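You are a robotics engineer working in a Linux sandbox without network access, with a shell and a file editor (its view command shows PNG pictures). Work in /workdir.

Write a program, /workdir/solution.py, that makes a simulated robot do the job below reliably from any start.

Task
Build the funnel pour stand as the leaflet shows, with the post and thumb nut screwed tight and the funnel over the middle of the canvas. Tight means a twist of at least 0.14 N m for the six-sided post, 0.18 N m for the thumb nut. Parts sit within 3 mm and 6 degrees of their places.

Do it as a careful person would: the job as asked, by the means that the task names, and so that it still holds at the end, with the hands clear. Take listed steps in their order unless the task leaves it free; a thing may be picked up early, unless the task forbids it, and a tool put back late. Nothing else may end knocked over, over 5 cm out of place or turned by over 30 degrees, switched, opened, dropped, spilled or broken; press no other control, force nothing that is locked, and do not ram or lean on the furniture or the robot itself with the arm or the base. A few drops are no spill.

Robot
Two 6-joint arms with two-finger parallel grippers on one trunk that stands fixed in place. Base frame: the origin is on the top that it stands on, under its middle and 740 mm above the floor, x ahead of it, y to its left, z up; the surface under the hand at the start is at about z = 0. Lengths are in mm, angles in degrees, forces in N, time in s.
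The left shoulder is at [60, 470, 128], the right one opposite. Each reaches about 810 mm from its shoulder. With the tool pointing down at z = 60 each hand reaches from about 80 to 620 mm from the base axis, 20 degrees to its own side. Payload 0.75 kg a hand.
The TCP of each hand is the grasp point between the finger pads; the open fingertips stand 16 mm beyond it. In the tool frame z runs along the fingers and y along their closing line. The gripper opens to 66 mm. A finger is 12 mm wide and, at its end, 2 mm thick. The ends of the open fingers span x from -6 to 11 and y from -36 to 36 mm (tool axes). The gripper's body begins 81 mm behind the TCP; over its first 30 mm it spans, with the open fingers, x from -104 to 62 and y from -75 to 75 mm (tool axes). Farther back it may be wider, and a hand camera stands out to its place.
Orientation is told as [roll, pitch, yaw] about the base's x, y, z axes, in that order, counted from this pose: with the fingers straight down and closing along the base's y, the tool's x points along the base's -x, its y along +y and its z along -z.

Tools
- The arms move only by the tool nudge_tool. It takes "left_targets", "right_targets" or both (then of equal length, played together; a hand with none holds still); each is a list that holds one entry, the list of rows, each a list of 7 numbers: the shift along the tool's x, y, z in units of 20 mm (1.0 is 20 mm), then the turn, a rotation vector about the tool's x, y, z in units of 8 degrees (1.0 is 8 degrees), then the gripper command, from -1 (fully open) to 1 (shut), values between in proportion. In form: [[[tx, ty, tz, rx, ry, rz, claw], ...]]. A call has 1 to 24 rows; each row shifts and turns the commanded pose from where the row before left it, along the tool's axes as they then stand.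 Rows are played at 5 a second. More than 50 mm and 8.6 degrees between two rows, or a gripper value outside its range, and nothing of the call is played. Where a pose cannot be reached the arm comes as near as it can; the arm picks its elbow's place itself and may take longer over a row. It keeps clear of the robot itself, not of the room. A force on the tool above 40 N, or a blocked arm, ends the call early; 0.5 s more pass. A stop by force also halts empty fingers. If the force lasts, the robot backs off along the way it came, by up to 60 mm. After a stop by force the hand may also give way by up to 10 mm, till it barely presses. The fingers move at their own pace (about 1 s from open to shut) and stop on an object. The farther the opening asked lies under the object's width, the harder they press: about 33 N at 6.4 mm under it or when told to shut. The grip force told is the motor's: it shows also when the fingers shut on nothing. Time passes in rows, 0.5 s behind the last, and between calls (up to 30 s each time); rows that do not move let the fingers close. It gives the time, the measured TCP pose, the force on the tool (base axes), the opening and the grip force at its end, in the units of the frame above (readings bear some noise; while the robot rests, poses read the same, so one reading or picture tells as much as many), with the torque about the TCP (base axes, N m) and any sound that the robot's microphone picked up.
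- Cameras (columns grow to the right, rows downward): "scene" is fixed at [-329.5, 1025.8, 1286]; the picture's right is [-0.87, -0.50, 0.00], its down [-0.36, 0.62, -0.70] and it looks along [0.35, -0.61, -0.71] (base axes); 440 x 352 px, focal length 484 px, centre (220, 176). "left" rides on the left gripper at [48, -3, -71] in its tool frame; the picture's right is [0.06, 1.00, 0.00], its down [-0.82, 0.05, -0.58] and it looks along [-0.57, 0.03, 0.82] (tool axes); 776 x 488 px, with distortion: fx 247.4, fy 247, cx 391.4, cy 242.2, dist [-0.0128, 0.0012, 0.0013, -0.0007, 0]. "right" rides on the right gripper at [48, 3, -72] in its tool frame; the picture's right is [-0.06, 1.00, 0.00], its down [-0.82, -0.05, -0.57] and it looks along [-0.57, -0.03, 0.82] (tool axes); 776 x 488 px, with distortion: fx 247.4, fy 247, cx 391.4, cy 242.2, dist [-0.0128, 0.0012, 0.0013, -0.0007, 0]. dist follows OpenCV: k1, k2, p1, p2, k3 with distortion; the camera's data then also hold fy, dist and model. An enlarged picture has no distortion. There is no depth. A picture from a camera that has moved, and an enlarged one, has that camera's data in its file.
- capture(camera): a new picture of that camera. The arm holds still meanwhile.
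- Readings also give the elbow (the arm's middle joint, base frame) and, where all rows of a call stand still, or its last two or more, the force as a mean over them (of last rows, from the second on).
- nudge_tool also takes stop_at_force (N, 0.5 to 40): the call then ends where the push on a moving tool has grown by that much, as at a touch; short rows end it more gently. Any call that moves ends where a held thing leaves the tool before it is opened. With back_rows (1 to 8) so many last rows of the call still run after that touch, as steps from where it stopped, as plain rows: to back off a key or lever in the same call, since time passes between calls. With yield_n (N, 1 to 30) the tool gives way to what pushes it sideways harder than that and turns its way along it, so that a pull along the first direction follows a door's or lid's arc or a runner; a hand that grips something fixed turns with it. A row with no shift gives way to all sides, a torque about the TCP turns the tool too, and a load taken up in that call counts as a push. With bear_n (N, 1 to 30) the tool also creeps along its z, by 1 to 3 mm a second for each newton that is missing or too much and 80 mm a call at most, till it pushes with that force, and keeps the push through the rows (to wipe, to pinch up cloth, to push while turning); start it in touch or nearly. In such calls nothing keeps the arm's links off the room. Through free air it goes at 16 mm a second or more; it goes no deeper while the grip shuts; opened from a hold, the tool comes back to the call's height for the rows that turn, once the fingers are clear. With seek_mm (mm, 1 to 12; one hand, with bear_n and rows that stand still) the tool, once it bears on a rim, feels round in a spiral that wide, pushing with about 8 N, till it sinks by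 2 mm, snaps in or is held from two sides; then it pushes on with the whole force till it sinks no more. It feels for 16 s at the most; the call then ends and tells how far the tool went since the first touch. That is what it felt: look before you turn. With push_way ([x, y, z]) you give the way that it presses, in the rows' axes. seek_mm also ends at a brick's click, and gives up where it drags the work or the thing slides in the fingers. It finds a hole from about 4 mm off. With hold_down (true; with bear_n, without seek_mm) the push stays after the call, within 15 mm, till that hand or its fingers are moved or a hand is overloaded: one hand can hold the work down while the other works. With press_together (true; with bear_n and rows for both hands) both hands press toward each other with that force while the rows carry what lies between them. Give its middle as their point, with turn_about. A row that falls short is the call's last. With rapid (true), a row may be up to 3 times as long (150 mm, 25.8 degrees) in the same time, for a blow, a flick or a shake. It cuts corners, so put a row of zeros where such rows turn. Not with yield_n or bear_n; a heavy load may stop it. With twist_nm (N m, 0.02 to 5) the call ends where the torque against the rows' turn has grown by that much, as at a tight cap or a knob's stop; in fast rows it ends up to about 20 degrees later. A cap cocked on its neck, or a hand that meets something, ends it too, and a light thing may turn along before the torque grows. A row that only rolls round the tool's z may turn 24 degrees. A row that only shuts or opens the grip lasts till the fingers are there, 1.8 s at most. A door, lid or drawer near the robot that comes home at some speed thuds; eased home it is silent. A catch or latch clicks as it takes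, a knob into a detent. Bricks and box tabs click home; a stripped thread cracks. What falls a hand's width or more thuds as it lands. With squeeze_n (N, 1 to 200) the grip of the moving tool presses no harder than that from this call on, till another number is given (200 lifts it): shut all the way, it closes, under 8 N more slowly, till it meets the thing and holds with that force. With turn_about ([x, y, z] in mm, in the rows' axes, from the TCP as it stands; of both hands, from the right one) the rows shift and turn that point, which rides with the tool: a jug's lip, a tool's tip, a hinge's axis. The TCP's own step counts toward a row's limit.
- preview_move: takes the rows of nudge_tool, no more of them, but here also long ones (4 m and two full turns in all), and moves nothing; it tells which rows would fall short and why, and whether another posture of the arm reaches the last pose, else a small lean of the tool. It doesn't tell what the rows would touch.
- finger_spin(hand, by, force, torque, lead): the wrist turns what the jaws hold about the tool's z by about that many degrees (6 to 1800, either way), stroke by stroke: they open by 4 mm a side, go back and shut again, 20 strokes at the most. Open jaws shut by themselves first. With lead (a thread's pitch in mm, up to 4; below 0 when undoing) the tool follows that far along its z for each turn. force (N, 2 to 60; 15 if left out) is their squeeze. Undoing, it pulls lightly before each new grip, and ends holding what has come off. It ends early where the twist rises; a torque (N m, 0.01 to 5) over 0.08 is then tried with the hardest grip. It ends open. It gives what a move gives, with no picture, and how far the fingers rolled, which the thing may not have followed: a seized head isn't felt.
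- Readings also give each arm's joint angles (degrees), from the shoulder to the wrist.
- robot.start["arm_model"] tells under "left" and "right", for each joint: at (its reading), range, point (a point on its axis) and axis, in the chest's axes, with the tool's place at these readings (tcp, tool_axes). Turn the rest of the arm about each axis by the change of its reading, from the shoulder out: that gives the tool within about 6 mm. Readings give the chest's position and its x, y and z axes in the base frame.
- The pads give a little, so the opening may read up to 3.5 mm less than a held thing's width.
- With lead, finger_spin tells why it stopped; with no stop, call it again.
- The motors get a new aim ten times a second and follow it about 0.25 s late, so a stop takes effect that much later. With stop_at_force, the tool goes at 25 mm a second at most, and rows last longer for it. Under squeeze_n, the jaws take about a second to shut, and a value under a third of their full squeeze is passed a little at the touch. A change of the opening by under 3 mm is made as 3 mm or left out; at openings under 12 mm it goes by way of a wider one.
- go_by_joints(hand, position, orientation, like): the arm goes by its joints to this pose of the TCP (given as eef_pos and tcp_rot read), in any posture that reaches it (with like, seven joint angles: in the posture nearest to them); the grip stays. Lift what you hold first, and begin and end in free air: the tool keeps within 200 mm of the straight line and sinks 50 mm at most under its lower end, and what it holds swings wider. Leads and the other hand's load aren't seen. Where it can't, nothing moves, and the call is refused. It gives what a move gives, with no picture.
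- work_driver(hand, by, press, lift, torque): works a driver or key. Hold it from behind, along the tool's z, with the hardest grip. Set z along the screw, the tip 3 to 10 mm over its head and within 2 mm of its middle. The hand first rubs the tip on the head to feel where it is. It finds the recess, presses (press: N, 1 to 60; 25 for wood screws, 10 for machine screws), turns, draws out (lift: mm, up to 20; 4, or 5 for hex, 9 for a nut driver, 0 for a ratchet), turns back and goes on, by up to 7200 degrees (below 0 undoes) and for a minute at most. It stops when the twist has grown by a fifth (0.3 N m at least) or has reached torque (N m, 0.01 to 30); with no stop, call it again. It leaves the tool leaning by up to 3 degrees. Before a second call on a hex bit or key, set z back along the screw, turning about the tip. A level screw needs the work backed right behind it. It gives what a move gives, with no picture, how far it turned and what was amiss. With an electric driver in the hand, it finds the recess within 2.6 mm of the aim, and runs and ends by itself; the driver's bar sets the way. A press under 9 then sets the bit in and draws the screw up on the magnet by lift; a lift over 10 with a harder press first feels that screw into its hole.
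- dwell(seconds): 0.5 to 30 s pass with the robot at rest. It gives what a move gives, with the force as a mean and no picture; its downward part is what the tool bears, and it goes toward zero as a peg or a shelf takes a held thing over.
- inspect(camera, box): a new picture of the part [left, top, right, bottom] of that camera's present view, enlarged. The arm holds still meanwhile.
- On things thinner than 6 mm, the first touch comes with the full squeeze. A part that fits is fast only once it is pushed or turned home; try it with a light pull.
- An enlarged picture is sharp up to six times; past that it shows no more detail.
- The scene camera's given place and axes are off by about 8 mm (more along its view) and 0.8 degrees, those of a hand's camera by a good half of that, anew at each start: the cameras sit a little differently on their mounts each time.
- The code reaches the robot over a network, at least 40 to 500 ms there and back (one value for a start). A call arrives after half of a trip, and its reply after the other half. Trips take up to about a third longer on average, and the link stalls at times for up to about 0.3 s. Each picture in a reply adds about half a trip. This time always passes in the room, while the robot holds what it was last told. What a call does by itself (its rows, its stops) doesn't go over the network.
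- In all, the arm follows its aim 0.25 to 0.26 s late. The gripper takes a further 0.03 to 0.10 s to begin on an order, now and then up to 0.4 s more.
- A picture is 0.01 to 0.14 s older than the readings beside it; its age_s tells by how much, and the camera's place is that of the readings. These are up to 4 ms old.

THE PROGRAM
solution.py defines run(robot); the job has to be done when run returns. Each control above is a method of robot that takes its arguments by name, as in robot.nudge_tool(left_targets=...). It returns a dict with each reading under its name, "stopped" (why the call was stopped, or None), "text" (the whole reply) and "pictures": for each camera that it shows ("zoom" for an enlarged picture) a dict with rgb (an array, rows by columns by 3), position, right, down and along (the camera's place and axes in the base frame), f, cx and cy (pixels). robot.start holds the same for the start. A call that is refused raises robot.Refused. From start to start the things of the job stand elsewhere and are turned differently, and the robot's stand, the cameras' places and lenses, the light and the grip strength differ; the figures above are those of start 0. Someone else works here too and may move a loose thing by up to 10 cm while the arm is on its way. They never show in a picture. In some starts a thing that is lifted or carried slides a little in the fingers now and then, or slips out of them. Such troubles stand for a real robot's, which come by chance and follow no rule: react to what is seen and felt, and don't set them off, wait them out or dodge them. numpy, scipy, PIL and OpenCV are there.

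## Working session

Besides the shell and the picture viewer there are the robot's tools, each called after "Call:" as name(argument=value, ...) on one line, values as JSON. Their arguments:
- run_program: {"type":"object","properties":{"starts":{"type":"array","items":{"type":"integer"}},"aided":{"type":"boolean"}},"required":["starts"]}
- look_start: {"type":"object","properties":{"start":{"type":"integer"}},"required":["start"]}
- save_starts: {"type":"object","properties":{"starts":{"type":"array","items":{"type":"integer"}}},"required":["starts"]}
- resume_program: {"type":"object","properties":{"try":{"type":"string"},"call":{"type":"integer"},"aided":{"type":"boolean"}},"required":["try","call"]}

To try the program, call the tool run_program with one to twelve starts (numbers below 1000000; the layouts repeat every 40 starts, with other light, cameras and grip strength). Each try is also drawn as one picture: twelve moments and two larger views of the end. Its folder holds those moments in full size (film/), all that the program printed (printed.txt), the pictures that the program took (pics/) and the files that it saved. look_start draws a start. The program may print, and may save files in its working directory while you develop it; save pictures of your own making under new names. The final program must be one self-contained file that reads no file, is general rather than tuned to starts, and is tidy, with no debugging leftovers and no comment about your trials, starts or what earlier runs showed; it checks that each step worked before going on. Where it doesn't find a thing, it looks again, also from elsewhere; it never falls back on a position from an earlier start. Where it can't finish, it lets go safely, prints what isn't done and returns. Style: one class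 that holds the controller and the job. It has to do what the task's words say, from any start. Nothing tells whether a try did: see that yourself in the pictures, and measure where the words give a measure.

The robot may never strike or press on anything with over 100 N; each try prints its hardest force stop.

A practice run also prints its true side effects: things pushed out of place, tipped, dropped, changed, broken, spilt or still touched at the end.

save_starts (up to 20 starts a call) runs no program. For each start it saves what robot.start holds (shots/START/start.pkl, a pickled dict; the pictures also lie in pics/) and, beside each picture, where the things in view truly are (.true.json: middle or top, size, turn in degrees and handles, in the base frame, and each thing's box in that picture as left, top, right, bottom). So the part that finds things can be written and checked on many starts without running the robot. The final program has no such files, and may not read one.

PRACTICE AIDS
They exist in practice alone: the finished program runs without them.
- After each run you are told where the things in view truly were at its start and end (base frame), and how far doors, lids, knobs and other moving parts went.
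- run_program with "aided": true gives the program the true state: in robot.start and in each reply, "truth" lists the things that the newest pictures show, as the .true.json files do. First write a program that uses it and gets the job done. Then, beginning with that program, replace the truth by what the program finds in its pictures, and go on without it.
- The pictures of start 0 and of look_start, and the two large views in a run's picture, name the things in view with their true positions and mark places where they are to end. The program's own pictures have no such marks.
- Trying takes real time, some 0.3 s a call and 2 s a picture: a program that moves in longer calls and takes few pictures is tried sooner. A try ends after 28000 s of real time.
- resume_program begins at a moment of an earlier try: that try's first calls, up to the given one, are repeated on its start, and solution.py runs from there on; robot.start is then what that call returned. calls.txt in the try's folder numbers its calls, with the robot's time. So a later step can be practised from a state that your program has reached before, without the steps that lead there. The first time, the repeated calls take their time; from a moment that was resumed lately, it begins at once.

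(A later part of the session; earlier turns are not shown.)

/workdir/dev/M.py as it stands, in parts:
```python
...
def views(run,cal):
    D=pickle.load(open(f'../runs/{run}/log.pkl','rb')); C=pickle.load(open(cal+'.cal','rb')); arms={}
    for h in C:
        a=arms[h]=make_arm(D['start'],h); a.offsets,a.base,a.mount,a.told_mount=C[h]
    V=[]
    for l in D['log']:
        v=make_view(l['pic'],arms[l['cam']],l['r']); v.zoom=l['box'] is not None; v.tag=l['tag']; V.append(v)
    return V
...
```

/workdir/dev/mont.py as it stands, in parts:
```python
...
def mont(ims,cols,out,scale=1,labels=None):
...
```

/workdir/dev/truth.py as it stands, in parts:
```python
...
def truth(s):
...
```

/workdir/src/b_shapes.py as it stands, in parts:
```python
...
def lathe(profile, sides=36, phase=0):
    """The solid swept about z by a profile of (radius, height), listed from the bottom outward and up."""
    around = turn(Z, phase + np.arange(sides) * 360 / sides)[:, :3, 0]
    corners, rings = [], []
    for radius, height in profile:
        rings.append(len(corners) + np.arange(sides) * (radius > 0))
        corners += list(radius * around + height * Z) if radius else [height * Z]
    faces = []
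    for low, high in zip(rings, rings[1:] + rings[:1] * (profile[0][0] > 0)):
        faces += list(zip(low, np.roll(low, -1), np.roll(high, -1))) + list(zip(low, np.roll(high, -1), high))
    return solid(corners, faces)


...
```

```bash
cd /workdir; cat src/c_parts.py src/d_vision.py; cat dev/build.py dev/S.py dev/M.py
```

```text
# ---------------------------------------------------------------- the things of the job

FINGER = hull([(x, y, z) for z, xs, ys in ((16.5, (-3, 8), (0, 2.5)), (-44, (-27, 29), (3, 26)), (-81, (-22, 27), (5, 26)))
               for x in xs for y in ys])
FINGERS = [(side, hull(FINGER.corners * [1, side, 1])) for side in (1, -1)]
BOARD = block((-125, 125), (-110, 110), (0, 6))
FLOOR = 8
PINS = np.array([(-60, 11, FLOOR), (60, 11, FLOOR), (-60, -61, FLOOR), (60, -61, FLOOR)], float)
STUD = np.array([0, 80, FLOOR], float)
MIDDLE = PINS.mean(0)
PIN_SHAPE = lathe([(0, 0), (4, 0), (4, 10.3), (2.3, 12), (0, 12)], 20)
STUD_SHAPE = lathe([(0, 0), (3.7, 0), (3.7, 13.2), (3, 14), (0, 14)], 20)
TRAY = lathe([(0, 0), (155.6, 0), (155.6, 15), (151.3, 15), (151.3, FLOOR), (0, FLOOR)], 4, 45)
SHAPES = {
    "riser": lathe([(0, 14), (4.3, 14), (4.3, 0), (14, 0), (14, 4), (12, 4), (12, 30), (0, 30)]),
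    "canvas": block((-75, 75), (-50, 50), (0, 16)),
    "post": joined(rod(12, 0, 66, 6), lathe([(0, 66), (5, 66), (5, 134), (4, 135), (4, 151), (0, 151)], 20)),
    "sleeve": tube(5.3, 10, 0, 50),
    "ring arm": joined(tube(5.3, 12, 0, 20), moved(tube(20, 28, 0, 10), shift(105 * X)),
                       block((10, 79), (-7, 7), (0, 10)), block((10, 72), (-4, 4), (10, 20))),
    "nut": joined(lathe([(4, 5), (15, 5), (15, 15), (4, 15)], 12), tube(4, 8, 0, 5)),
    "funnel": lathe([(4, 0), (6, 0), (6, 16), (19.5, 42), (19.5, 50), (28, 50), (28, 74), (25, 74), (25, 53),
                     (17.5, 53), (17.5, 42), (4, 16)]),
    "divider": joined(block((-23.5, 23.5), (-1.5, 1.5), (0, 22)), block((-1.5, 1.5), (-23.5, 23.5), (0, 22)),
                      lathe([(0, 22), (3, 22), (3, 30), (7, 30), (7, 43), (0, 43)], 24)),
}
HOLDER = tube(20, 28, 0, 56)
COLOURS = {
    "board": lambda red, blue, light: ramp(blue - red, -0.3, 0.2),
}


# ---------------------------------------------------------------- pictures

def make_view(picture, arm, reading):
    """A hand camera's picture, with the joint angles and the opening it was taken at."""
    told = camera_pose(picture) @ inverse(arm.told_mount)
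    told[:3, 3] = reading[arm.hand + "_eef_pos"]
    rgb = cv2.GaussianBlur(picture["rgb"].astype(np.float32), (0, 0), 0.7)
    view = Record(arm=arm, q=told_joints(arm, told), gap=reading[arm.hand + "_finger_gap"], rgb=rgb, maps={},
                  size=np.array(rgb.shape[1::-1]), focus=np.array([picture["f"], picture.get("fy", picture["f"])]),
                  centre=np.array([picture["cx"], picture["cy"]]), dist=picture.get("dist", np.zeros(5)))
    place_view(view)
    return view


def place_view(view):
    view.tool = true_tool(view.arm, view.q)
    view.pose = view.tool @ view.arm.mount
    view.eye = view.pose[:3, 3]


def lens(view, points):
    x, y = np.moveaxis(np.clip(points[..., :2] / np.maximum(points[..., 2:], 1e-3), -3, 3), -1, 0)
    k1, k2, p1, p2, k3 = view.dist
    r2 = x * x + y * y
    gain = 1 + r2 * (k1 + r2 * (k2 + r2 * k3))
    return np.stack([x * gain + 2 * p1 * x * y + p2 * (r2 + 2 * x * x),
                     y * gain + 2 * p2 * x * y + p1 * (r2 + 2 * y * y)], -1) * view.focus + view.centre


def project(view, points):
    return lens(view, apply(inverse(view.pose), points))


def pixel_slopes(view, points):
    """How each point's pixel moves as the point moves: N x 2 x 3."""
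    return np.stack([project(view, points + 0.01 * axis) - project(view, points) for axis in (X, Y, Z)], -1) / 0.01


def on_level(view, pixels, height):
    """Where the pixels' lines of sight meet a level plane."""
    rays = np.c_[(pixels - view.centre) / view.focus, np.ones(len(pixels))]
    for _ in range(4):
        rays[:, :2] += (pixels - lens(view, rays)) / view.focus
    rays = rays @ view.pose[:3, :3].T
    return view.eye + rays * ((height - view.eye[2]) / np.minimum(rays[:, 2], -1e-3))[:, None]


def sample(image, pixels):
    pixels = pixels.astype(np.float32)
    return cv2.remap(image, pixels[..., 0], pixels[..., 1], cv2.INTER_LINEAR, borderMode=cv2.BORDER_REPLICATE)


def finger_things(tool, gap):
    return [Record(shape=shape, pose=tool @ shift(side * gap / 2 * Y)) for side, shape in FINGERS]


def in_sight(view, points, blockers=()):
    """Which points are in the picture and hidden neither by the fingers nor by the blockers."""
    pixels = project(view, points)
    seen = (pixels > 3).all(-1) & (pixels < view.size - 4).all(-1)
    for thing in [*finger_things(view.tool, view.gap), *blockers]:
        into = inverse(thing.pose)
        seen[seen] = ~hides(thing.shape, apply(into, view.eye), apply(into, points[seen]))
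    return seen


def log_colour(view):
    """Red and blue against green, and brightness, all as logarithms."""
    if "log" not in view.maps:
        red, green, blue = np.moveaxis(np.log(view.rgb + 8), -1, 0)
        view.maps["log"] = red - green, blue - green, np.log(view.rgb.max(-1) + 8)
    red, blue, light = view.maps["log"]
    return red - np.float32(view.arm.tint[0]), blue - np.float32(view.arm.tint[1]), light


def ramp(value, low, high):
    return np.clip((value - low) / (high - low), 0, 1)


def colour_map(view, colour):
    """How well each pixel fits a colour, from 0 to 1."""
    if colour not in view.maps:
        view.maps[colour] = COLOURS[colour](*log_colour(view)).astype(np.float32)
    return view.maps[colour]


def outline(view, thing, blockers=(), spacing=3):
    """The thing's edges in a view: their pixels, their outward normals, and how these move with the thing."""
    shape, eye = thing.shape, apply(inverse(thing.pose), view.eye)
    points, across, limb = visible_edges(shape, eye, spacing * length(eye - shape.middle) / view.focus[0])
    points, across = apply(thing.pose, points), across @ thing.pose[:3, :3].T
    seen = in_sight(view, points, [b for b in blockers if b is not thing])
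    points, across, limb = points[seen], across[seen], limb[seen]
    slopes = pixel_slopes(view, points)
    normals = unit(dot(slopes, np.cross(across, points - view.eye)[:, None]))[:, ::-1] * [1, -1]
    normals *= np.sign(dot(normals, dot(slopes, across[:, None])))[:, None]
    pull = np.einsum("ni,nij->nj", normals, slopes)
    return Record(pixels=project(view, points), normals=normals, limb=limb, points=points,
                  wrench=np.c_[pull, np.cross(points, pull)])


def edge_offsets(view, line, reach, colour=None):
    """How far outward of each outline point the picture's edge lies, and how clear that edge is.

    With a colour, the edge is where that colour ends; without, it is the nearest strong change.
    """
    if not len(line.pixels):
        return np.zeros(0), np.zeros(0)
    pitch = max(0.5, reach / 10)
    offsets = steps(-reach - 2 * pitch, reach + 2 * pitch, pitch)
    across = line.pixels[:, None] + offsets[:, None] * line.normals[:, None]
    along = line.normals[:, None, ::-1] * [1, -1]
    image = colour_map(view, colour) if colour else view.rgb
    profile = sum(sample(image, across + k * along) for k in (-1, 0, 1)) / 3
    drop = profile[:, :-2] - profile[:, 2:]
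    if colour:
        strength = np.maximum(drop, 0) * line.limb[:, None] / 0.25
    else:
        strength = length(drop) / (8 + 0.05 * profile[:, 1:-1].mean(-1))
    before, here, after = strength[:, :-2], strength[:, 1:-1], strength[:, 2:]
    peaks = np.sqrt(here) * (here >= before) * (here > after) * np.exp(-0.6 * (offsets[2:-2] / reach) ** 2)
    best = np.arange(len(peaks)), peaks.argmax(1)
    bow = np.minimum(before[best] - 2 * here[best] + after[best], -1e-9)
    found = offsets[2:-2][best[1]] + np.clip(0.5 * (before[best] - after[best]) / bow, -1, 1) * pitch
    return found, np.clip(here[best], 0, 1) ** 2 * (peaks[best] > 0)


def robust_step(rows, values, weights, scale, drift, spread):
    """One least-squares step that discounts outliers, and its covariance.

    The unknowns have drifted so far from what was expected of them, within that spread.
    """
    step = np.zeros(rows.shape[1])
    for slack in (4, 2, 1, 1):
        trust = weights / scale ** 2 / (1 + ((values - rows @ step) / (2 * slack * scale)) ** 2) ** 2
        covariance = np.linalg.inv(rows.T @ (rows * trust[:, None]) + np.diag(spread ** -2.0))
        step = covariance @ (rows.T @ (trust * values) - drift / spread ** 2)
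    return step, covariance
import glob,sys,types
def files(): return sorted(glob.glob('/workdir/src/[a-z]_*.py'))
def source(): return ''.join(open(f).read() for f in files())
def load():
    m=types.ModuleType('sol'); sys.modules['sol']=m; text=source()
    import linecache; name='/workdir/dev/_sol.py'; linecache.cache[name]=(len(text),None,text.splitlines(True),name)
    exec(compile(text,name,'exec'),m.__dict__)
    return m
if __name__=='__main__': open('/workdir/solution.py','w').write(source())
import build,pickle,sys,time,glob,os
sol=build.load(); globals().update({k:v for k,v in sol.__dict__.items() if not k.startswith('__')})
from mont import mont
np.set_printoptions(precision=2,suppress=True,linewidth=200)
def draw(v,things,scale=1,box=None,gamma=1,blockers=None,col=(0,255,0)):
    im=(255*(v.rgb/255.)**gamma).astype(np.uint8); o=np.zeros(2)
    if box is not None:
        x0,y0,x1,y1=[int(b) for b in box]; o=np.array([x0,y0]); im=cv2.warpAffine(im,np.array([[1.,0,-x0],[0,1,-y0]]),(x1-x0,y1-y0))
    im=cv2.resize(im,None,fx=scale,fy=scale,interpolation=cv2.INTER_CUBIC)
    for t in things:
        l=outline(v,t,things if blockers is None else blockers,5/scale)
        for u in (l.pixels-o+.5)*scale-.5: cv2.circle(im,tuple(np.round(u*16).astype(int).tolist()),12,col,-1,cv2.LINE_AA,4)
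    return im
def around(v,t,scale_to=380,margin=1.25,things=None,gamma=1,blockers=None):
    c=apply(t.pose,t.shape.middle); u=project(v,c); r=max(8,int(margin*t.shape.radius*v.focus[0]/length(c-v.eye)))
    im=draw(v,things or [t],scale_to/(2*r),[u[0]-r,u[1]-r,int(u[0]-r)+2*r,int(u[1]-r)+2*r],gamma,blockers)
    return im[:scale_to,:scale_to]
from S import *
def views(run,cal):
    D=pickle.load(open(f'../runs/{run}/log.pkl','rb')); C=pickle.load(open(cal+'.cal','rb')); arms={}
    for h in C:
        a=arms[h]=make_arm(D['start'],h); a.offsets,a.base,a.mount,a.told_mount=C[h]
    V=[]
    for l in D['log']:
        v=make_view(l['pic'],arms[l['cam']],l['r']); v.zoom=l['box'] is not None; v.tag=l['tag']; V.append(v)
    return V
def fit(t,V,reaches,spread,colour=None,blockers=()):
    start=t.pose.copy(); drift=np.zeros(6); spread=np.array(spread,float)
    for reach in reaches:
        F=shift(t.pose[:3,3]); A=[];b=[];w=[]
        for v in V:
            l=outline(v,t,blockers); z=v.focus[0]/247; o,c=edge_offsets(v,l,reach*z,colour)
            A.append(l.wrench@twists(F)/z); b.append(o/z); w.append(c)
        A=np.vstack(A);b=np.concatenate(b);w=np.concatenate(w)
        d,cov=robust_step(A,b,w,reach/4,drift,spread); drift+=d; t.pose=F@motion(d)@inverse(F)@t.pose
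    return np.median(abs(b[w>.5])),(w>.5).mean()
def fitdims(make,dims,t,V,spread,reaches=(2,1.5,1,1,1),blockers=(),ds=1.0):
    names=list(dims); x=np.array([dims[k] for k in names],float); x0=x.copy(); drift=np.zeros(6)
    for reach in reaches:
        t.shape=make(**dict(zip(names,x))); F=shift(t.pose[:3,3]); A=[];b=[];w=[]
        alt=[Record(shape=make(**dict(zip(names,x+0.05*e))),pose=t.pose) for e in np.eye(len(x))]
        for v in V:
            l=outline(v,t,blockers)
            if len(l.pixels)<5: continue
            z=v.focus[0]/247; o,c=edge_offsets(v,l,reach*z); cols=[]
            for a in alt:
                m=outline(v,a,blockers,0.3); d,j=cKDTree(m.pixels).query(l.pixels); cols.append(np.where(d<0.6,dot(m.pixels[j]-l.pixels,l.normals)/0.05,0))
            A.append(np.c_[l.wrench@twists(F),np.array(cols).T]/z); b.append(o/z); w.append(c*(z**2 if z>1.2 else 0.3))
        A=np.vstack(A);b=np.concatenate(b);w=np.concatenate(w)
        d,cov=robust_step(A,b,w*.05,reach/4,np.r_[drift,x-x0],np.r_[spread,[ds]*len(x)]); drift+=d[:6]; x+=d[6:]; t.pose=F@motion(d[:6])@inverse(F)@t.pose
    t.shape=make(**dict(zip(names,x)))
    print(t.name,' '.join(f'{k}={a:.2f}±{s:.2f}' for k,a,s in zip(names,x,np.sqrt(np.diag(cov))[6:])),'res %.2f'%np.median(abs(b[w>.1])),t.pose[:3,3])
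```

```bash
cd /workdir; sed -i 's/rings\[:1\] \* (profile\[0\]\[0\] > 0)/rings[:int(profile[0][0] > 0)]/' src/b_shapes.py; cat dev/t14.py dev/t11.py dev/t13.py dev/t8.py dev/truth.py dev/mont.py; cat solution.py; cd dev; timeout 500 python3 t14.py
```

```text
from M import *
V=views('005_start39','007_start39'); W=views('007_start39','007_start39'); Zs=[v for v in V if v.zoom]
def th(n,c,yaw,tilt=None):
    s=SHAPES.get(n,HOLDER); R=turn(Z,yaw) if tilt is None else tilt@turn(Z,yaw)
    return Record(shape=s,pose=shift(c)@R@shift(-s.middle),name=n)
def go(t,make,dims,free=False):
    c=apply(t.pose,t.shape.middle); vs=[v for v in V if length(v.eye-c)<260 and in_sight(v,c[None])[0]]+[v for v in W if length(v.eye-c)<260 and in_sight(v,c[None])[0]][::2]
    sp=[5,5,3,10,10,20] if free else [5,5,.2,.01,.01,10]
    fit(t,vs,[4,3,2],sp); fitdims(make,dims,t,vs,sp)
go(th('riser',[358,174,21],0),lambda R,f,r,top,c: lathe([(0,0),(R,0),(R,f),(r,f),(top,30-c),(top-c,30),(0,30)]),dict(R=14,f=4,r=12,top=12,c=.6))
go(th('post',[405,-335,81.5],0),lambda R,h,r,s,t: joined(rod(R,0,h,6),lathe([(0,h),(r,h),(r,s),(t,s+1),(t,151),(0,151)],20)),dict(R=12,h=69,r=5,s=136,t=4))
go(th('sleeve',[416,-262,31],0),lambda r,R,h:tube(r,R,0,h),dict(r=5.3,R=10,h=50))
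go(th('ring arm',[285,-300,16],180),lambda r,R,H,ri,ro,h,L,b,bh,w,e,rh: joined(tube(r,R,0,H),moved(tube(ri,ro,0,h),shift(L*X)),block((10,79),(-b,b),(0,bh)),block((10,e),(-w,w),(bh,rh))),dict(r=5.3,R=12,H=20,ri=20,ro=28,h=10,L=105,b=7,bh=10,w=4,e=72,rh=20))
go(th('nut',[183,-232,11],5,turn(Y,-29)),lambda r,R,h,b: joined(lathe([(r,h),(R,h),(R,15),(r,15)],12),tube(r,b,0,h)),dict(r=4.2,R=15,h=5,b=8),1)
go(th('divider',[288,-225,27.5],-119),lambda L,w,h,s,k,R,H: joined(block((-L,L),(-w,w),(0,h)),block((-w,w),(-L,L),(0,h)),lathe([(0,h),(s,h),(s,k),(R,k),(R,H),(0,H)],24)),dict(L=23.5,w=1.5,h=21,s=3,k=29,R=7,H=43))
go(th('funnel',[439,-111,20],0,turn(Z,68)@turn(Y,66)),lambda r,a,R,b,c,C,i,H: lathe([(4,0),(r,0),(r,a),(R,b),(R,c),(C,c),(C,H),(i,H),(i,53),(17.5,53),(17.5,42),(4,16)]),dict(r=6,a=16,R=19.5,b=42,c=50,C=28,i=25,H=74),1)
go(th('holder',[390,-195,34],0),lambda r,R,h:tube(r,R,0,h),dict(r=21,R=29,h=56))
from S import *
from scipy.optimize import least_squares
np.set_printoptions(precision=2,suppress=True,linewidth=200)
def reference(run):
    D=pickle.load(open(f'../runs/{run}/log.pkl','rb')); B=pickle.load(open(run+'.ba','rb')); arms={}; V=[]
    for h in ('left','right'):
        a=arms[h]=make_arm(D['start'],h)
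        vs=[(make_view(l['pic'],a,l['r']),T,c) for l,T,c in zip(D['log'],B['T'],B['covs']) if l['cam']==h]
        V+=[v for v,T,c in vs]
        def res(x):
            a.offsets=x[:6]; a.base=shift(a.shoulder)@motion(x[6:12])@shift(-a.shoulder); a.mount=a.told_mount@motion(x[12:]); r=[]
            for v,T,c in vs:
                place_view(v); v.ref=T
                if c is not None: r.append(c@twist_of(inverse(v.pose)@T))
            return np.r_[np.concatenate(r),x/np.r_[[3]*6,[5]*3,[.5]*3,[5,5,10],[.5]*3]]
        o=least_squares(res,np.zeros(18),loss='soft_l1'); res(o.x); print(h,o.x,o.cost/len(vs))
    return arms,V,B
if __name__=='__main__':
    for run in ('007_start39','007_start2'):
        arms,V,B=reference(run)
        Lm=B['Lm']; m=(abs(Lm[:,0]-305)<100)&(abs(Lm[:,1]-10)<100); print('pan floor',np.median(Lm[m,2]),m.sum())
        pickle.dump({h:(a.offsets,a.base,a.mount,a.told_mount) for h,a in arms.items()},open(run+'.cal','wb'))
    ims=[]
    for v in (V[20],V[60]):
        im=(255*(v.rgb/255.)**0.5).astype(np.uint8)
        for f in finger_things(v.tool,v.gap):
            P,_,_=visible_edges(f.shape,apply(inverse(f.pose),v.eye),0.5)
            for u in project(v,apply(f.pose,P)): cv2.circle(im,tuple(np.round(u).astype(int).tolist()),0,(0,255,0),-1)
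        ims.append(im)
    mont(ims,1,'../pics/a.png',1.5)
from M import *
V=views('005_start39','007_start39'); W=views('007_start39','007_start39'); Zs=[v for v in V if v.zoom]
def th(n,c,yaw,tilt=None):
    s=SHAPES.get(n,HOLDER); R=turn(Z,yaw) if tilt is None else tilt@turn(Z,yaw)
    return Record(shape=s,pose=shift(c)@R@shift(-s.middle),name=n)
T=[(th('riser',[358,174,21],0),[11,12]),(th('riser',[352,229,21],0),[11,12]),(th('post',[405,-335,81.5],0),[7,8]),(th('sleeve',[416,-262,31],0),[8,9]),
(th('ring arm',[285,-300,16],180),[5,6,3]),(th('nut',[183,-232,11],0,turn(Y,-29)),[2,5]),(th('divider',[288,-225,27.5],-119),[3,4]),(th('funnel',[439,-111,20],0,turn(Z,62)@turn(Y,66)),[10,1]),(th('holder',[390,-195,34],0),[9,3]),(th('canvas',[275,275,49],90),[11,12])]
ims=[]
for t,ids in T:
    if t.name=='nut': t.pose=t.pose
    vs=[Zs[i] for i in ids]+[v for v in W if length(v.eye-t.pose[:3,3])<300][::3]
    print(t.name,fit(t,vs,[5,4,3,2,2,1.5,1,1],[5,5,3,10,10,20] if t.name in('nut','funnel') else [5,5,1,.01,.01,10]),apply(t.pose,t.shape.middle),t.pose[:3,2],heading(t.pose[:3,0]))
    for i in ids[:2]: ims.append(around(Zs[i],t,480,1.1,gamma=.7))
mont(ims[:12],4,'../pics/a.png'); mont(ims[12:],4,'../pics/b.png')
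from truth import *
import numpy as np
for s in range(40):
    t=truth(s); g=lambda n:t.get(n,[None])[0]
    def f(x,yaw=False):
        if x is None: return '-'
        c=x['centre']; return '%d,%d,%d'%tuple(c)+('/%d'%x['yaw'] if yaw else '')+('T%d'%x['tilt'] if x['tilt'] else '')
    print(s,'P',f(g('drip pan'),1),'FB',f(g('funnel board'),1),'RB',f(g('riser board'),1),'|arm',f(g('ring arm'),1),'sl',f(g('spacer sleeve')),'nut',f(g('thumb nut')),'fun',f(g('pouring funnel')),'div',f(g('funnel divider')),'|R',' '.join(f(x) for x in t.get('canvas riser',[]) if x['tilt'] or x['centre'][2]!=21))
import json
def truth(s):
    d={}
    for c in ['scene','left','right']:
        t=json.load(open(f'/workdir/shots/{s}/pics/000_{c}.true.json'))
        for x in t['things']:
            d[(x['name'],tuple(x.get('centre',[])))]=x
    o={}
    for k in sorted(d): o.setdefault(k[0],[]).append(d[k])
    return o
import cv2,numpy as np,pickle,sys
def mont(ims,cols,out,scale=1,labels=None):
    h=max(i.shape[0] for i in ims); w=max(i.shape[1] for i in ims)
    rows=(len(ims)+cols-1)//cols
    M=np.zeros((rows*h,cols*w,3),np.uint8)
    for k,i in enumerate(ims):
        i=np.ascontiguousarray(i).copy()
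        if labels: cv2.putText(i,str(labels[k]),(3,16),0,0.55,(255,0,255),1,cv2.LINE_AA)
        M[k//cols*h:k//cols*h+i.shape[0],k%cols*w:k%cols*w+i.shape[1]]=i
    if scale!=1: M=cv2.resize(M,None,fx=scale,fy=scale,interpolation=cv2.INTER_AREA)
    cv2.imwrite(out,M[...,::-1])
import sys; sys.path.insert(0,'/workdir/dev')
from kin import *; from lib0 import pose,Bot; import pickle
np.set_printoptions(precision=2,suppress=True,linewidth=200,sign=' ',floatmode='fixed')
U=[0,1,3,4,5,6]
def run(robot):
    Bot(robot).go('left',[200,330,250],[0,0,0],verbose=False)
    h='right'; k=Kin(robot.start['arm_model'][h]); f=open('out.txt','w'); S={}; rng=np.random.default_rng(1)
    d=np.array([.2,.6,.42,.25,.3,.25])
    def meas(r):
        p,R=pose(r,h); S['q']=k.ik(frame(R,p),np.array(r[h+'_joint angles'])[U])
    meas(robot.start)
    def stepq(dq,n):
        q=S['q']; rows=[]; T=k.fk(q)
        for i in range(n):
            N=k.fk(q+dq*(i+1)/n); e=inv(T)@N; T=N; rows.append([*map(float,e[:3,3]/20),*map(float,rotvec(e)/8),-1])
        meas(robot.nudge_tool(right_targets=[rows]))
        S['p']=np.clip(S['p']+dq-(S['q']-q),-d,d)
    at=lambda P:k.ik(frame(np.diag([-1.,1,-1]),P),S['q'])
    for mode in (0,1,2):
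      for P in ([260,-30,120.],[250,-250,120],[300,-20,150],[380,-200,180]):
        q0=S['q']; P=np.array(P,float)+rng.uniform(-3,3,3)
        meas(robot.go_by_joints(hand=h,position=list(map(float,P+[0,0,50])),orientation=[0,0,0])); S['p']=np.clip(S['q']-q0,-d,d)
        out=[]
        for z in (25,18,12,8,5,3,2,1,0,-3,-6):
            g=at(P+[0,0,z]); e=g-S['q']
            if mode:
                share=0.6 if mode==1 else 0.9
                take=np.sign(e)*np.maximum(share*d-np.sign(e)*S['p'],0)*np.clip(abs(e)/0.1,0,1)
                e=e+take
            stepq(e,4 if z==25 else 2)
            out.append(k.fk(S['q'])[:3,3]-P-[0,0,z])
        out=np.array(out)
        print(mode,'lat',np.hypot(out[:,0],out[:,1]),'z',out[-6:,2],'rot',rotvec(k.fk(S['q'])@inv(k.fk(g))),file=f,flush=True)
riser R=14.07±0.03 f=4.58±0.05 r=12.35±0.03 top=11.57±0.02 c=0.07±0.03 res 0.22 [358.9  174.08   5.87]
post R=12.03±0.03 h=67.23±0.16 r=4.94±0.03 s=136.18±0.19 t=3.54±0.13 res 0.17 [ 405.22 -334.89    7.35]
sleeve r=5.35±0.05 R=9.87±0.02 h=50.14±0.10 res 0.15 [ 416.02 -261.76    6.62]
ring arm r=5.17±0.06 R=12.00±0.03 H=20.08±0.07 ri=19.91±0.03 ro=28.12±0.02 h=8.42±0.05 L=105.39±0.06 b=6.95±0.03 bh=7.93±0.07 w=3.83±0.02 e=71.39±0.06 rh=17.03±0.06 res 0.25 [ 345.57 -299.85    6.28]
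nut r=4.33±0.04 R=15.09±0.02 h=4.44±0.30 b=8.46±0.26 res 0.18 [ 187.34 -231.53    5.03]
divider L=23.32±0.02 w=1.45±0.01 h=20.27±0.06 s=3.86±0.12 k=28.58±0.11 R=7.01±0.02 H=42.03±0.08 res 0.21 [ 288.28 -224.66    6.73]
funnel r=6.10±0.06 a=18.00±0.20 R=19.10±0.09 b=40.37±0.27 c=49.96±0.14 C=27.97±0.11 i=25.11±0.57 H=73.91±0.17 res 0.14 [ 426.62 -141.84    6.15]
holder r=20.34±0.03 R=29.10±0.02 h=55.52±0.10 res 0.17 [ 390.42 -194.82    7.09]
```

View /workdir/start0/pics/000_scene.png

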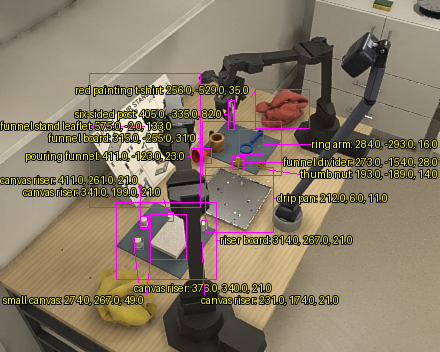

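```bash
cd /workdir/dev; python3 t8.py; python3 - <<'E'
from truth import *
t=truth(39)
for k,v in t.items():
    print(k,{a:b for a,b in v[0].items() if a not in('name','box')})
E
ls ../pics ../runs/005_start39 ../runs/005_start39/pics | head -80
```

```text
0 P 212,6,11/-179 FB 315,-255,31/-90 RB 314,267,21/-90 |arm 284,-293,16/175 sl 428,-219,31 nut 193,-189,14 fun 411,-123,23T72 div 273,-154,28 |R 
1 P 355,10,11/-90 FB 365,-255,31/-90 RB 365,275,21/-90 |arm 335,-300,16/-90 sl 458,-123,17T69 nut 242,-204,14 fun 484,-233,43 div 379,-182,28 |R 259,136,12T94 320,158,19T24
2 P 305,10,11/-90 FB 315,-255,31/-90 RB 315,275,21/-90 |arm 285,-300,16/-90 sl 435,-288,31 nut 211,-240,14 fun 431,-154,43 div 330,-164,28 |R 331,141,12T94
3 P 335,10,11/-94 FB 315,-255,31/-90 RB 342,275,21/-92 |arm 305,-343,16/-83 sl 352,-173,31 nut 154,-287,8 fun 446,-153,23T72 div 348,-258,28 |R 
4 P 276,8,11/89 FB 322,-257,31/-94 RB 312,292,21/-93 |arm 288,-300,16/-94 sl 349,-360,31 nut 138,-211,8 fun 408,-261,43 div 265,-180,28 |R 
5 P 334,-39,11/100 FB 365,-305,31/-90 RB 376,231,21/-97 |arm 336,-347,16/-65 sl 441,-316,31 nut 224,-231,8 fun 440,-245,49 div 306,-216,28 |R 
6 P 374,-48,11/-84 FB 365,-305,31/-90 RB 365,225,21/-90 |arm 338,-353,16/76 sl 515,-211,9T90 nut 193,-267,8 fun 440,-245,49 div 370,-219,28 |R 455,344,19T19
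7 P 336,-84,11/-95 FB 315,-355,31/-90 RB 315,175,21/-90 |arm 313,-421,16/-153 sl 322,-299,31 nut 142,-313,8 fun 451,-319,22T73 div - |R 378,293,19T21
8 P 350,-27,11/177 FB 315,-305,31/-90 RB 308,224,21/-87 |arm 340,-384,16/-2 sl 479,-260,9T90 nut 151,-273,8 fun 332,-229,43 div 246,-220,28 |R 
9 P 355,10,11/-90 FB 365,-255,31/-90 RB 358,274,21/-86 |arm 340,-313,16/-102 sl 530,-352,9T90 nut 234,-193,11T40 fun 428,-133,29T61 div 355,-195,28 |R 407,159,19T20
10 P 382,69,11/-92 FB 351,-213,31/-97 RB 365,325,21/-90 |arm 331,-284,16/-107 sl 431,-85,9T90 nut 241,-183,14 fun 485,-121,43 div 279,-113,28 |R 
11 P 306,15,11/-97 FB 365,-255,31/-90 RB 373,281,21/-84 |arm 346,-323,16/-149 sl 521,-332,9T90 nut 198,-229,8 fun 497,-228,37 div 372,-165,28 |R 
12 P 308,-37,11/99 FB 365,-305,31/-90 RB 365,225,21/-90 |arm 331,-395,16/-113 sl 517,-340,9T90 nut 284,-290,14 fun 440,-245,49 div 360,-297,28 |R 
13 P 319,18,11/95 FB 315,-255,31/-90 RB 315,275,21/-90 |arm 285,-300,16/-90 sl 375,-154,31 nut 206,-242,14 fun 155,-178,20T67 div 284,-205,28 |R 
14 P 349,12,11/-90 FB 365,-255,31/-90 RB 369,275,21/-93 |arm 380,-334,16/-1 sl 454,-261,31 nut 187,-192,8 fun 470,-130,23T73 div 329,-189,28 |R 379,155,19T20
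15 P 301,17,11/-93 FB 315,-255,31/-90 RB 315,275,21/-90 |arm 285,-300,16/-90 sl 468,-313,9T90 nut 202,-240,14 fun 390,-195,49 div 203,-137,26T19 |R 404,406,15
16 P 224,5,11/82 FB 315,-255,31/-90 RB 315,275,21/-90 |arm 285,-300,16/-90 sl 337,-212,31 nut 149,-275,8 fun 390,-195,49 div 272,-206,28 |R 
17 P 231,-54,11/-84 FB 315,-305,31/-90 RB 319,221,21/-86 |arm 295,-336,16/-96 sl 417,-346,31 nut 224,-256,14 fun 454,-234,22T74 div 285,-257,28 |R 
18 P 230,9,11/13 FB 315,-255,31/-90 RB 315,275,21/-90 |arm 275,-322,16/-54 sl 466,-283,25 nut 184,-217,11T41 fun 386,-110,20T67 div 305,-195,28 |R 
19 P 374,46,11/-178 FB 365,-205,31/-90 RB 373,330,21/-90 |arm 335,-250,16/-90 sl 416,-304,31 nut 200,-219,8 fun 440,-145,49 div 289,-159,28 |R 
20 P 309,14,11/-96 FB 315,-255,31/-90 RB 315,275,21/-90 |arm 287,-295,16/81 sl 475,-250,9T90 nut 137,-191,8 fun 390,-195,49 div 302,-147,28 |R 413,411,15
21 P 332,-48,11/-84 FB 315,-305,31/-90 RB 324,216,21/-90 |arm 277,-362,16/-174 sl 437,-339,31 nut 173,-272,8 fun 390,-245,49 div 299,-215,28 |R 
22 P 293,-42,11/-88 FB 315,-305,31/-90 RB 324,225,21/-85 |arm 285,-350,16/-90 sl 484,-400,9T90 nut 146,-278,8 fun 456,-271,22T73 div 334,-252,28 |R 350,109,19T21
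23 P 349,61,11/-90 FB 365,-205,31/-90 RB 365,325,21/-90 |arm 335,-250,16/-90 sl 385,-72,17T70 nut 192,-244,8 fun 492,-109,22T74 div 335,-150,28 |R 
24 P 241,55,11/-106 FB 365,-205,31/-90 RB 365,325,21/-90 |arm 335,-250,16/-90 sl 515,-107,14T79 nut 275,-130,14 fun 498,-203,37 div 355,-145,28 |R 446,461,12T94
25 P 360,2,11/-91 FB 368,-260,31/-90 RB 371,291,21/-96 |arm 337,-305,16/-90 sl 458,-285,31 nut 195,-186,8 fun 443,-200,49 div 359,-159,28 |R 352,157,12T94
26 P 319,-51,11/8 FB 312,-315,31/-88 RB 316,210,21/-87 |arm 283,-362,16/-88 sl 402,-337,31 nut 195,-253,14 fun 384,-253,49 div 299,-256,28 |R 
27 P 380,-34,11/-92 FB 365,-305,31/-90 RB 365,225,21/-90 |arm 335,-350,16/-90 sl 488,-334,31 nut 186,-326,8 fun 440,-245,49 div 260,-186,26T12 |R 436,106,19T19 461,363,15
28 P 385,-95,11/91 FB 365,-355,31/-90 RB 370,191,21/-85 |arm 335,-400,16/-90 sl 460,-353,31 nut 257,-339,14 fun 380,-281,43 div 273,-256,28 |R 399,74,19T20
29 P 335,-1,11/-8 FB 315,-255,31/-90 RB 313,282,21/-86 |arm 285,-300,16/-90 sl 464,-166,14T80 nut 229,-223,14 fun 390,-195,49 div 299,-175,28 |R 
30 P 352,70,11/-89 FB 365,-205,31/-90 RB 365,325,21/-90 |arm 335,-250,16/-90 sl 488,-217,31 nut 256,-140,14 fun 440,-145,49 div 341,-143,28 |R 
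31 P 319,6,11/-83 FB 315,-255,31/-90 RB 313,279,21/-90 |arm 285,-300,16/-90 sl 349,-355,31 nut 136,-242,8 fun 437,-256,22T73 div 249,-222,28 |R 
32 P 296,-38,11/171 FB 315,-305,31/-90 RB 315,225,21/-90 |arm 285,-350,16/-90 sl 210,-203,31 nut 153,-313,8 fun 390,-245,49 div 247,-261,28 |R 
33 P 367,-38,11/-91 FB 365,-305,31/-90 RB 365,225,21/-90 |arm 325,-359,16/-113 sl 467,-303,31 nut 250,-259,14 fun 388,-217,43 div 297,-199,28 |R 
34 P 355,10,11/-90 FB 365,-255,31/-90 RB 365,275,21/-90 |arm 335,-300,16/-90 sl 487,-284,31 nut 230,-215,8T3 fun 278,-157,43 div 352,-152,28 |R 282,157,19T22
35 P 360,29,11/-90 FB 315,-265,31/-91 RB 315,275,21/-90 |arm 283,-310,16/-91 sl 247,-239,31 nut 198,-199,14 fun 391,-207,49 div 297,-143,25T14 |R 
36 P 289,12,11/92 FB 315,-278,31/-89 RB 322,283,21/-93 |arm 285,-324,16/-89 sl 261,-217,31 nut 213,-212,14 fun 432,-164,22T73 div 331,-209,28 |R 
37 P 347,-55,11/-87 FB 359,-314,31/-95 RB 363,232,21/-87 |arm 324,-355,16/-95 sl 517,-236,9T90 nut 257,-278,14 fun 477,-339,43 div 365,-277,28 |R 
38 P 267,4,11/90 FB 315,-255,31/-90 RB 333,279,21/-90 |arm 275,-330,16/-173 sl 472,-258,9T90 nut 145,-222,8 fun 437,-156,43 div 297,-176,28 |R 408,414,12T94
39 P 305,10,11/-90 FB 315,-255,31/-90 RB 315,275,21/-90 |arm 285,-300,16/-90 sl 416,-262,31 nut 183,-232,11T29 fun 439,-111,20T66 div 288,-225,28 |R 
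canvas riser {'centre': [352.0, 229.0, 21.0], 'size': [28.0, 28.0, 30.0], 'yaw': -71.0, 'tilt': 0, 'foot_top_z': [6.0, 36.0]}
drip pan {'centre': [305.0, 10.0, 11.0], 'size': [220.0, 220.0, 22.0], 'yaw': -90.0, 'tilt': 0, 'foot_top_z': [0.0, 22.0]}
funnel board {'centre': [315.0, -255.0, 31.0], 'size': [220.0, 250.0, 62.0], 'yaw': -90.0, 'tilt': 0, 'foot_top_z': [0.0, 62.0]}
funnel divider {'centre': [288.0, -225.0, 28.0], 'size': [47.0, 47.0, 43.0], 'yaw': -119.0, 'tilt': 0, 'foot_top_z': [6.0, 49.0]}
funnel stand leaflet {'centre': [585.0, 10.0, 133.0], 'size': [420.0, 193.0, 265.0], 'yaw': -90.0, 'tilt': 0, 'foot_top_z': [0.0, 265.0]}
pouring funnel {'centre': [439.0, -111.0, 20.0], 'size': [56.0, 56.0, 74.0], 'yaw': 169.0, 'tilt': 66, 'foot_top_z': [-28.0, 69.0]}
red painting t-shirt {'centre': [256.0, -529.0, 35.0], 'corners': [[170.0, -580.0, 59.0], [254.0, -626.0, 31.0], [379.0, -511.0, 5.0], [286.0, -414.0, 3.0]], 'top_z': 103.0, 'own_corners': [[196.0, -553.0, 1.0], [247.0, -506.0, 1.0], [362.0, -540.0, 1.0], [280.0, -568.0, 1.0]], 'lies_open': 0.17, 'neck': [272.0, -550.0, 77.0]}
ring arm {'centre': [285.0, -300.0, 16.0], 'size': [56.0, 145.0, 20.0], 'yaw': -90.0, 'tilt': 0, 'foot_top_z': [6.0, 26.0]}
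riser board {'centre': [315.0, 275.0, 21.0], 'size': [220.0, 250.0, 41.0], 'yaw': -90.0, 'tilt': 0, 'foot_top_z': [0.0, 41.0]}
six-sided post {'centre': [405.0, -335.0, 82.0], 'size': [24.0, 24.0, 151.0], 'yaw': 90.0, 'tilt': 0, 'foot_top_z': [6.0, 157.0]}
small canvas {'centre': [275.0, 275.0, 49.0], 'size': [150.0, 100.0, 16.0], 'yaw': -90.0, 'tilt': 0, 'foot_top_z': [41.0, 57.0]}
spacer sleeve {'centre': [416.0, -262.0, 31.0], 'size': [20.0, 20.0, 50.0], 'yaw': 179.0, 'tilt': 0, 'foot_top_z': [6.0, 56.0]}
thumb nut {'centre': [183.0, -232.0, 11.0], 'size': [30.0, 30.0, 15.0], 'yaw': -86.0, 'tilt': 29, 'foot_top_z': [-3.0, 25.0]}
../pics:
a.png
b.png
scenes.png

../runs/005_start39:
calls.txt
film
film.png
log.pkl
pics
printed.txt
solution.py

../runs/005_start39/pics:
000_left.json
000_left.png
000_right.json
000_right.png
000_scene.json
000_scene.png
005_right.json
005_right.png
008_right.json
008_right.png
012_right.json
012_right.png
013_zoom.json
013_zoom.png
016_right.json
016_right.png
017_zoom.json
017_zoom.png
023_right.json
023_right.png
024_zoom.json
024_zoom.png
027_right.json
027_right.png
028_zoom.json
028_zoom.png
032_right.json
032_right.png
033_zoom.json
033_zoom.png
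036_right.json
036_right.png
038_zoom.json
038_zoom.png
041_right.json
041_right.png
042_zoom.json
042_zoom.png
046_right.json
046_right.png
047_zoom.json
047_zoom.png
050_right.json
050_right.png
051_zoom.json
051_zoom.png
055_right.json
055_right.png
056_zoom.json
056_zoom.png
060_right.json
060_right.png
061_zoom.json
061_zoom.png
066_left.json
066_left.png
067_zoom.json
067_zoom.png
070_left.json
070_left.png
077_left.json
077_left.png
078_zoom.json
078_zoom.png
```

```bash
cd /workdir/dev; cat > t15.py <<'E'
from M import *
V=views('005_start39','007_start39'); Zs=[v for v in V if v.zoom]
print(len(V),len(Zs),[v.rgb.shape for v in Zs][:3])
ims=[cv2.resize((255*(v.rgb/255.)**.75).astype(np.uint8),(480,int(480*v.rgb.shape[0]/v.rgb.shape[1])),interpolation=cv2.INTER_AREA) for v in Zs]
mont(ims,4,'../pics/a.png',labels=list(range(len(ims))))
E
python3 t15.py
```

```text
29 13 [(487, 776, 3), (487, 776, 3), (487, 776, 3)]
```

View /workdir/pics/a.png

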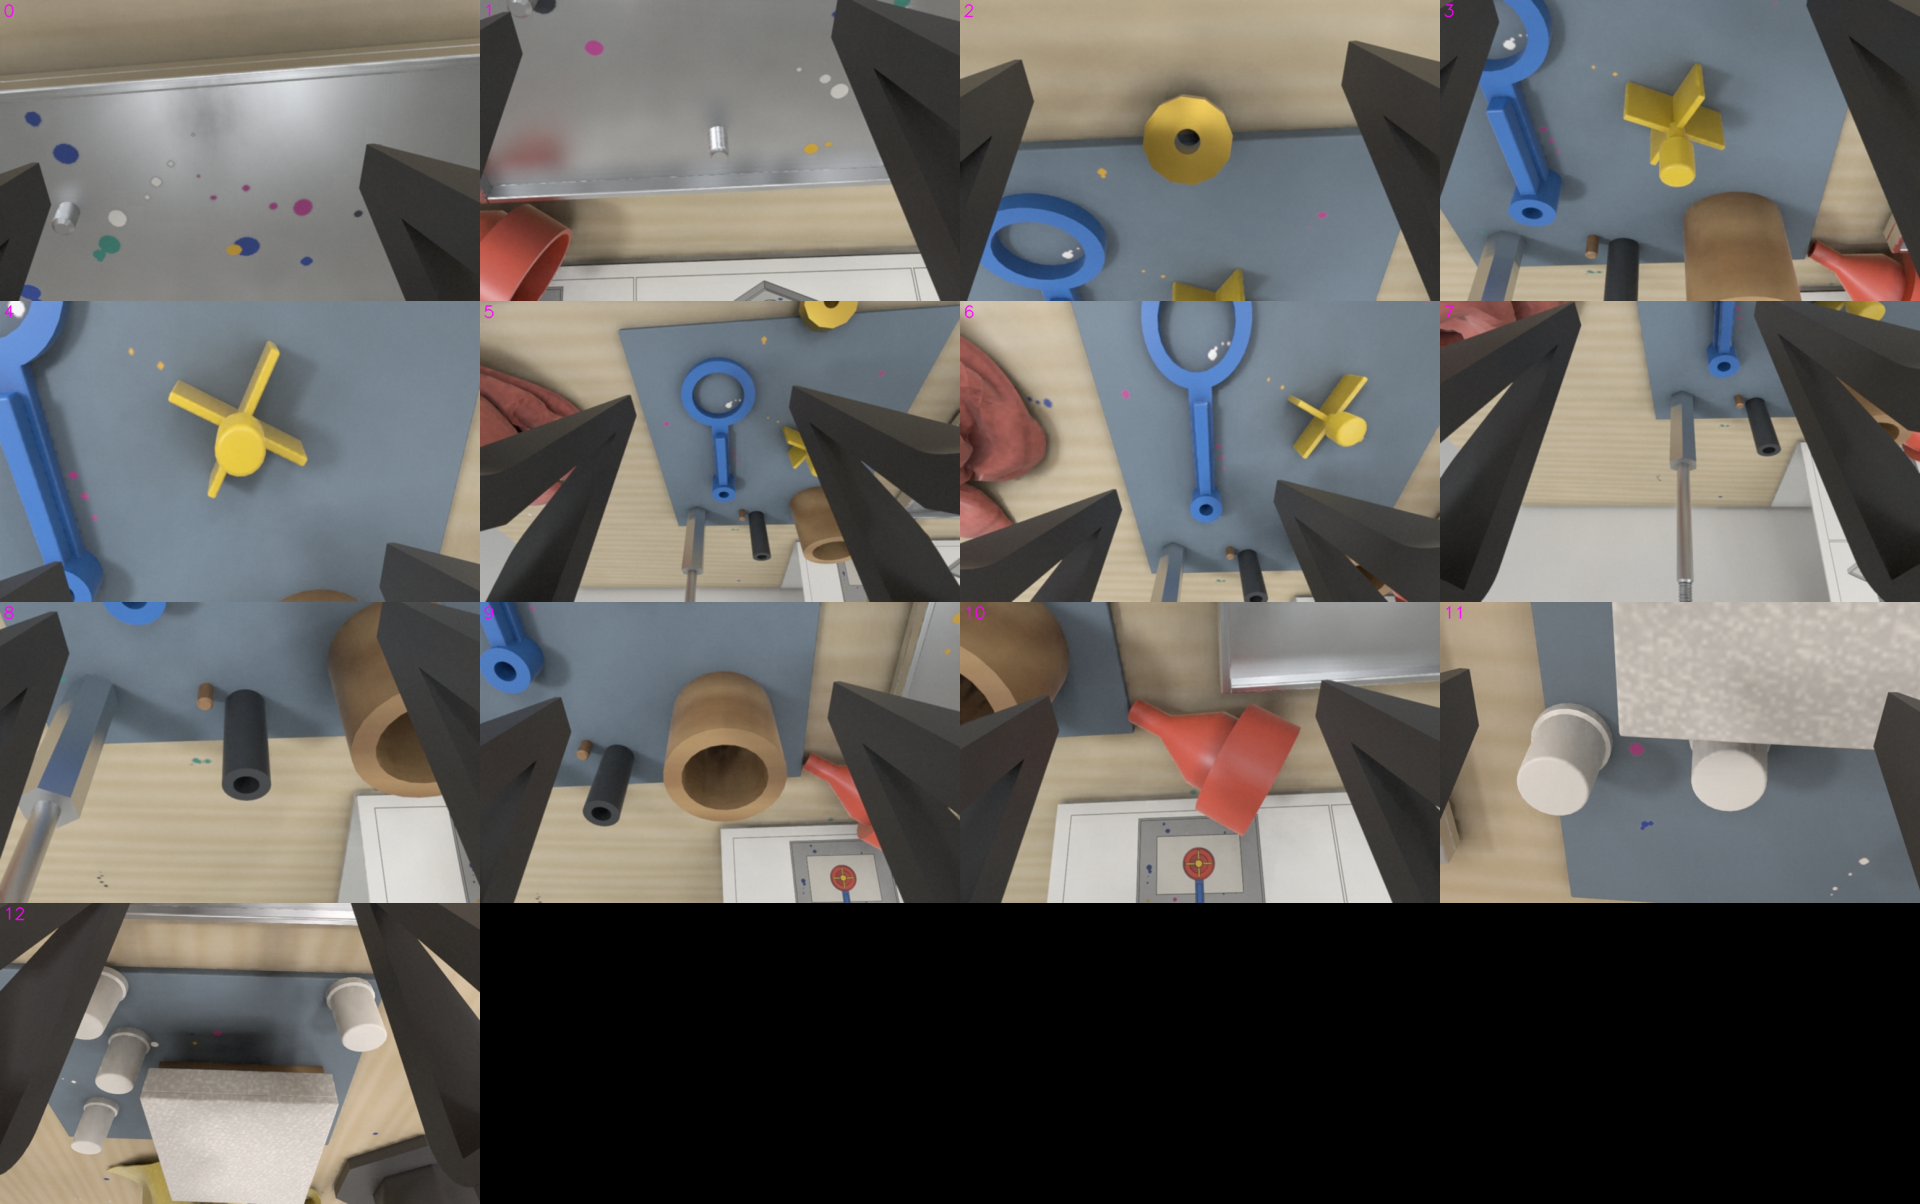

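```bash
cd /workdir/dev; ls ../runs/003_start0/pics ../runs/004_start39/pics | grep -v json | tr '\n' ' '; python3 - <<'E'
import cv2,glob
from mont import mont
fs=sorted(glob.glob('../runs/003_start0/pics/*zoom.png'))+sorted(glob.glob('../runs/004_start39/pics/*zoom.png'))
print(fs)
mont([cv2.imread(f)[::-1,::-1,::-1] for f in fs][:9],3,'../pics/a.png',0.8,labels=[f[-30:] for f in fs])
E
```

```text
../runs/003_start0/pics: 000_left.png 000_right.png 000_scene.png 002_left.png 003_zoom.png 004_zoom.png 005_zoom.png 006_zoom.png 007_zoom.png  ../runs/004_start39/pics: 000_left.png 000_right.png 000_scene.png ['../runs/003_start0/pics/003_zoom.png', '../runs/003_start0/pics/004_zoom.png', '../runs/003_start0/pics/005_zoom.png', '../runs/003_start0/pics/006_zoom.png', '../runs/003_start0/pics/007_zoom.png']
```

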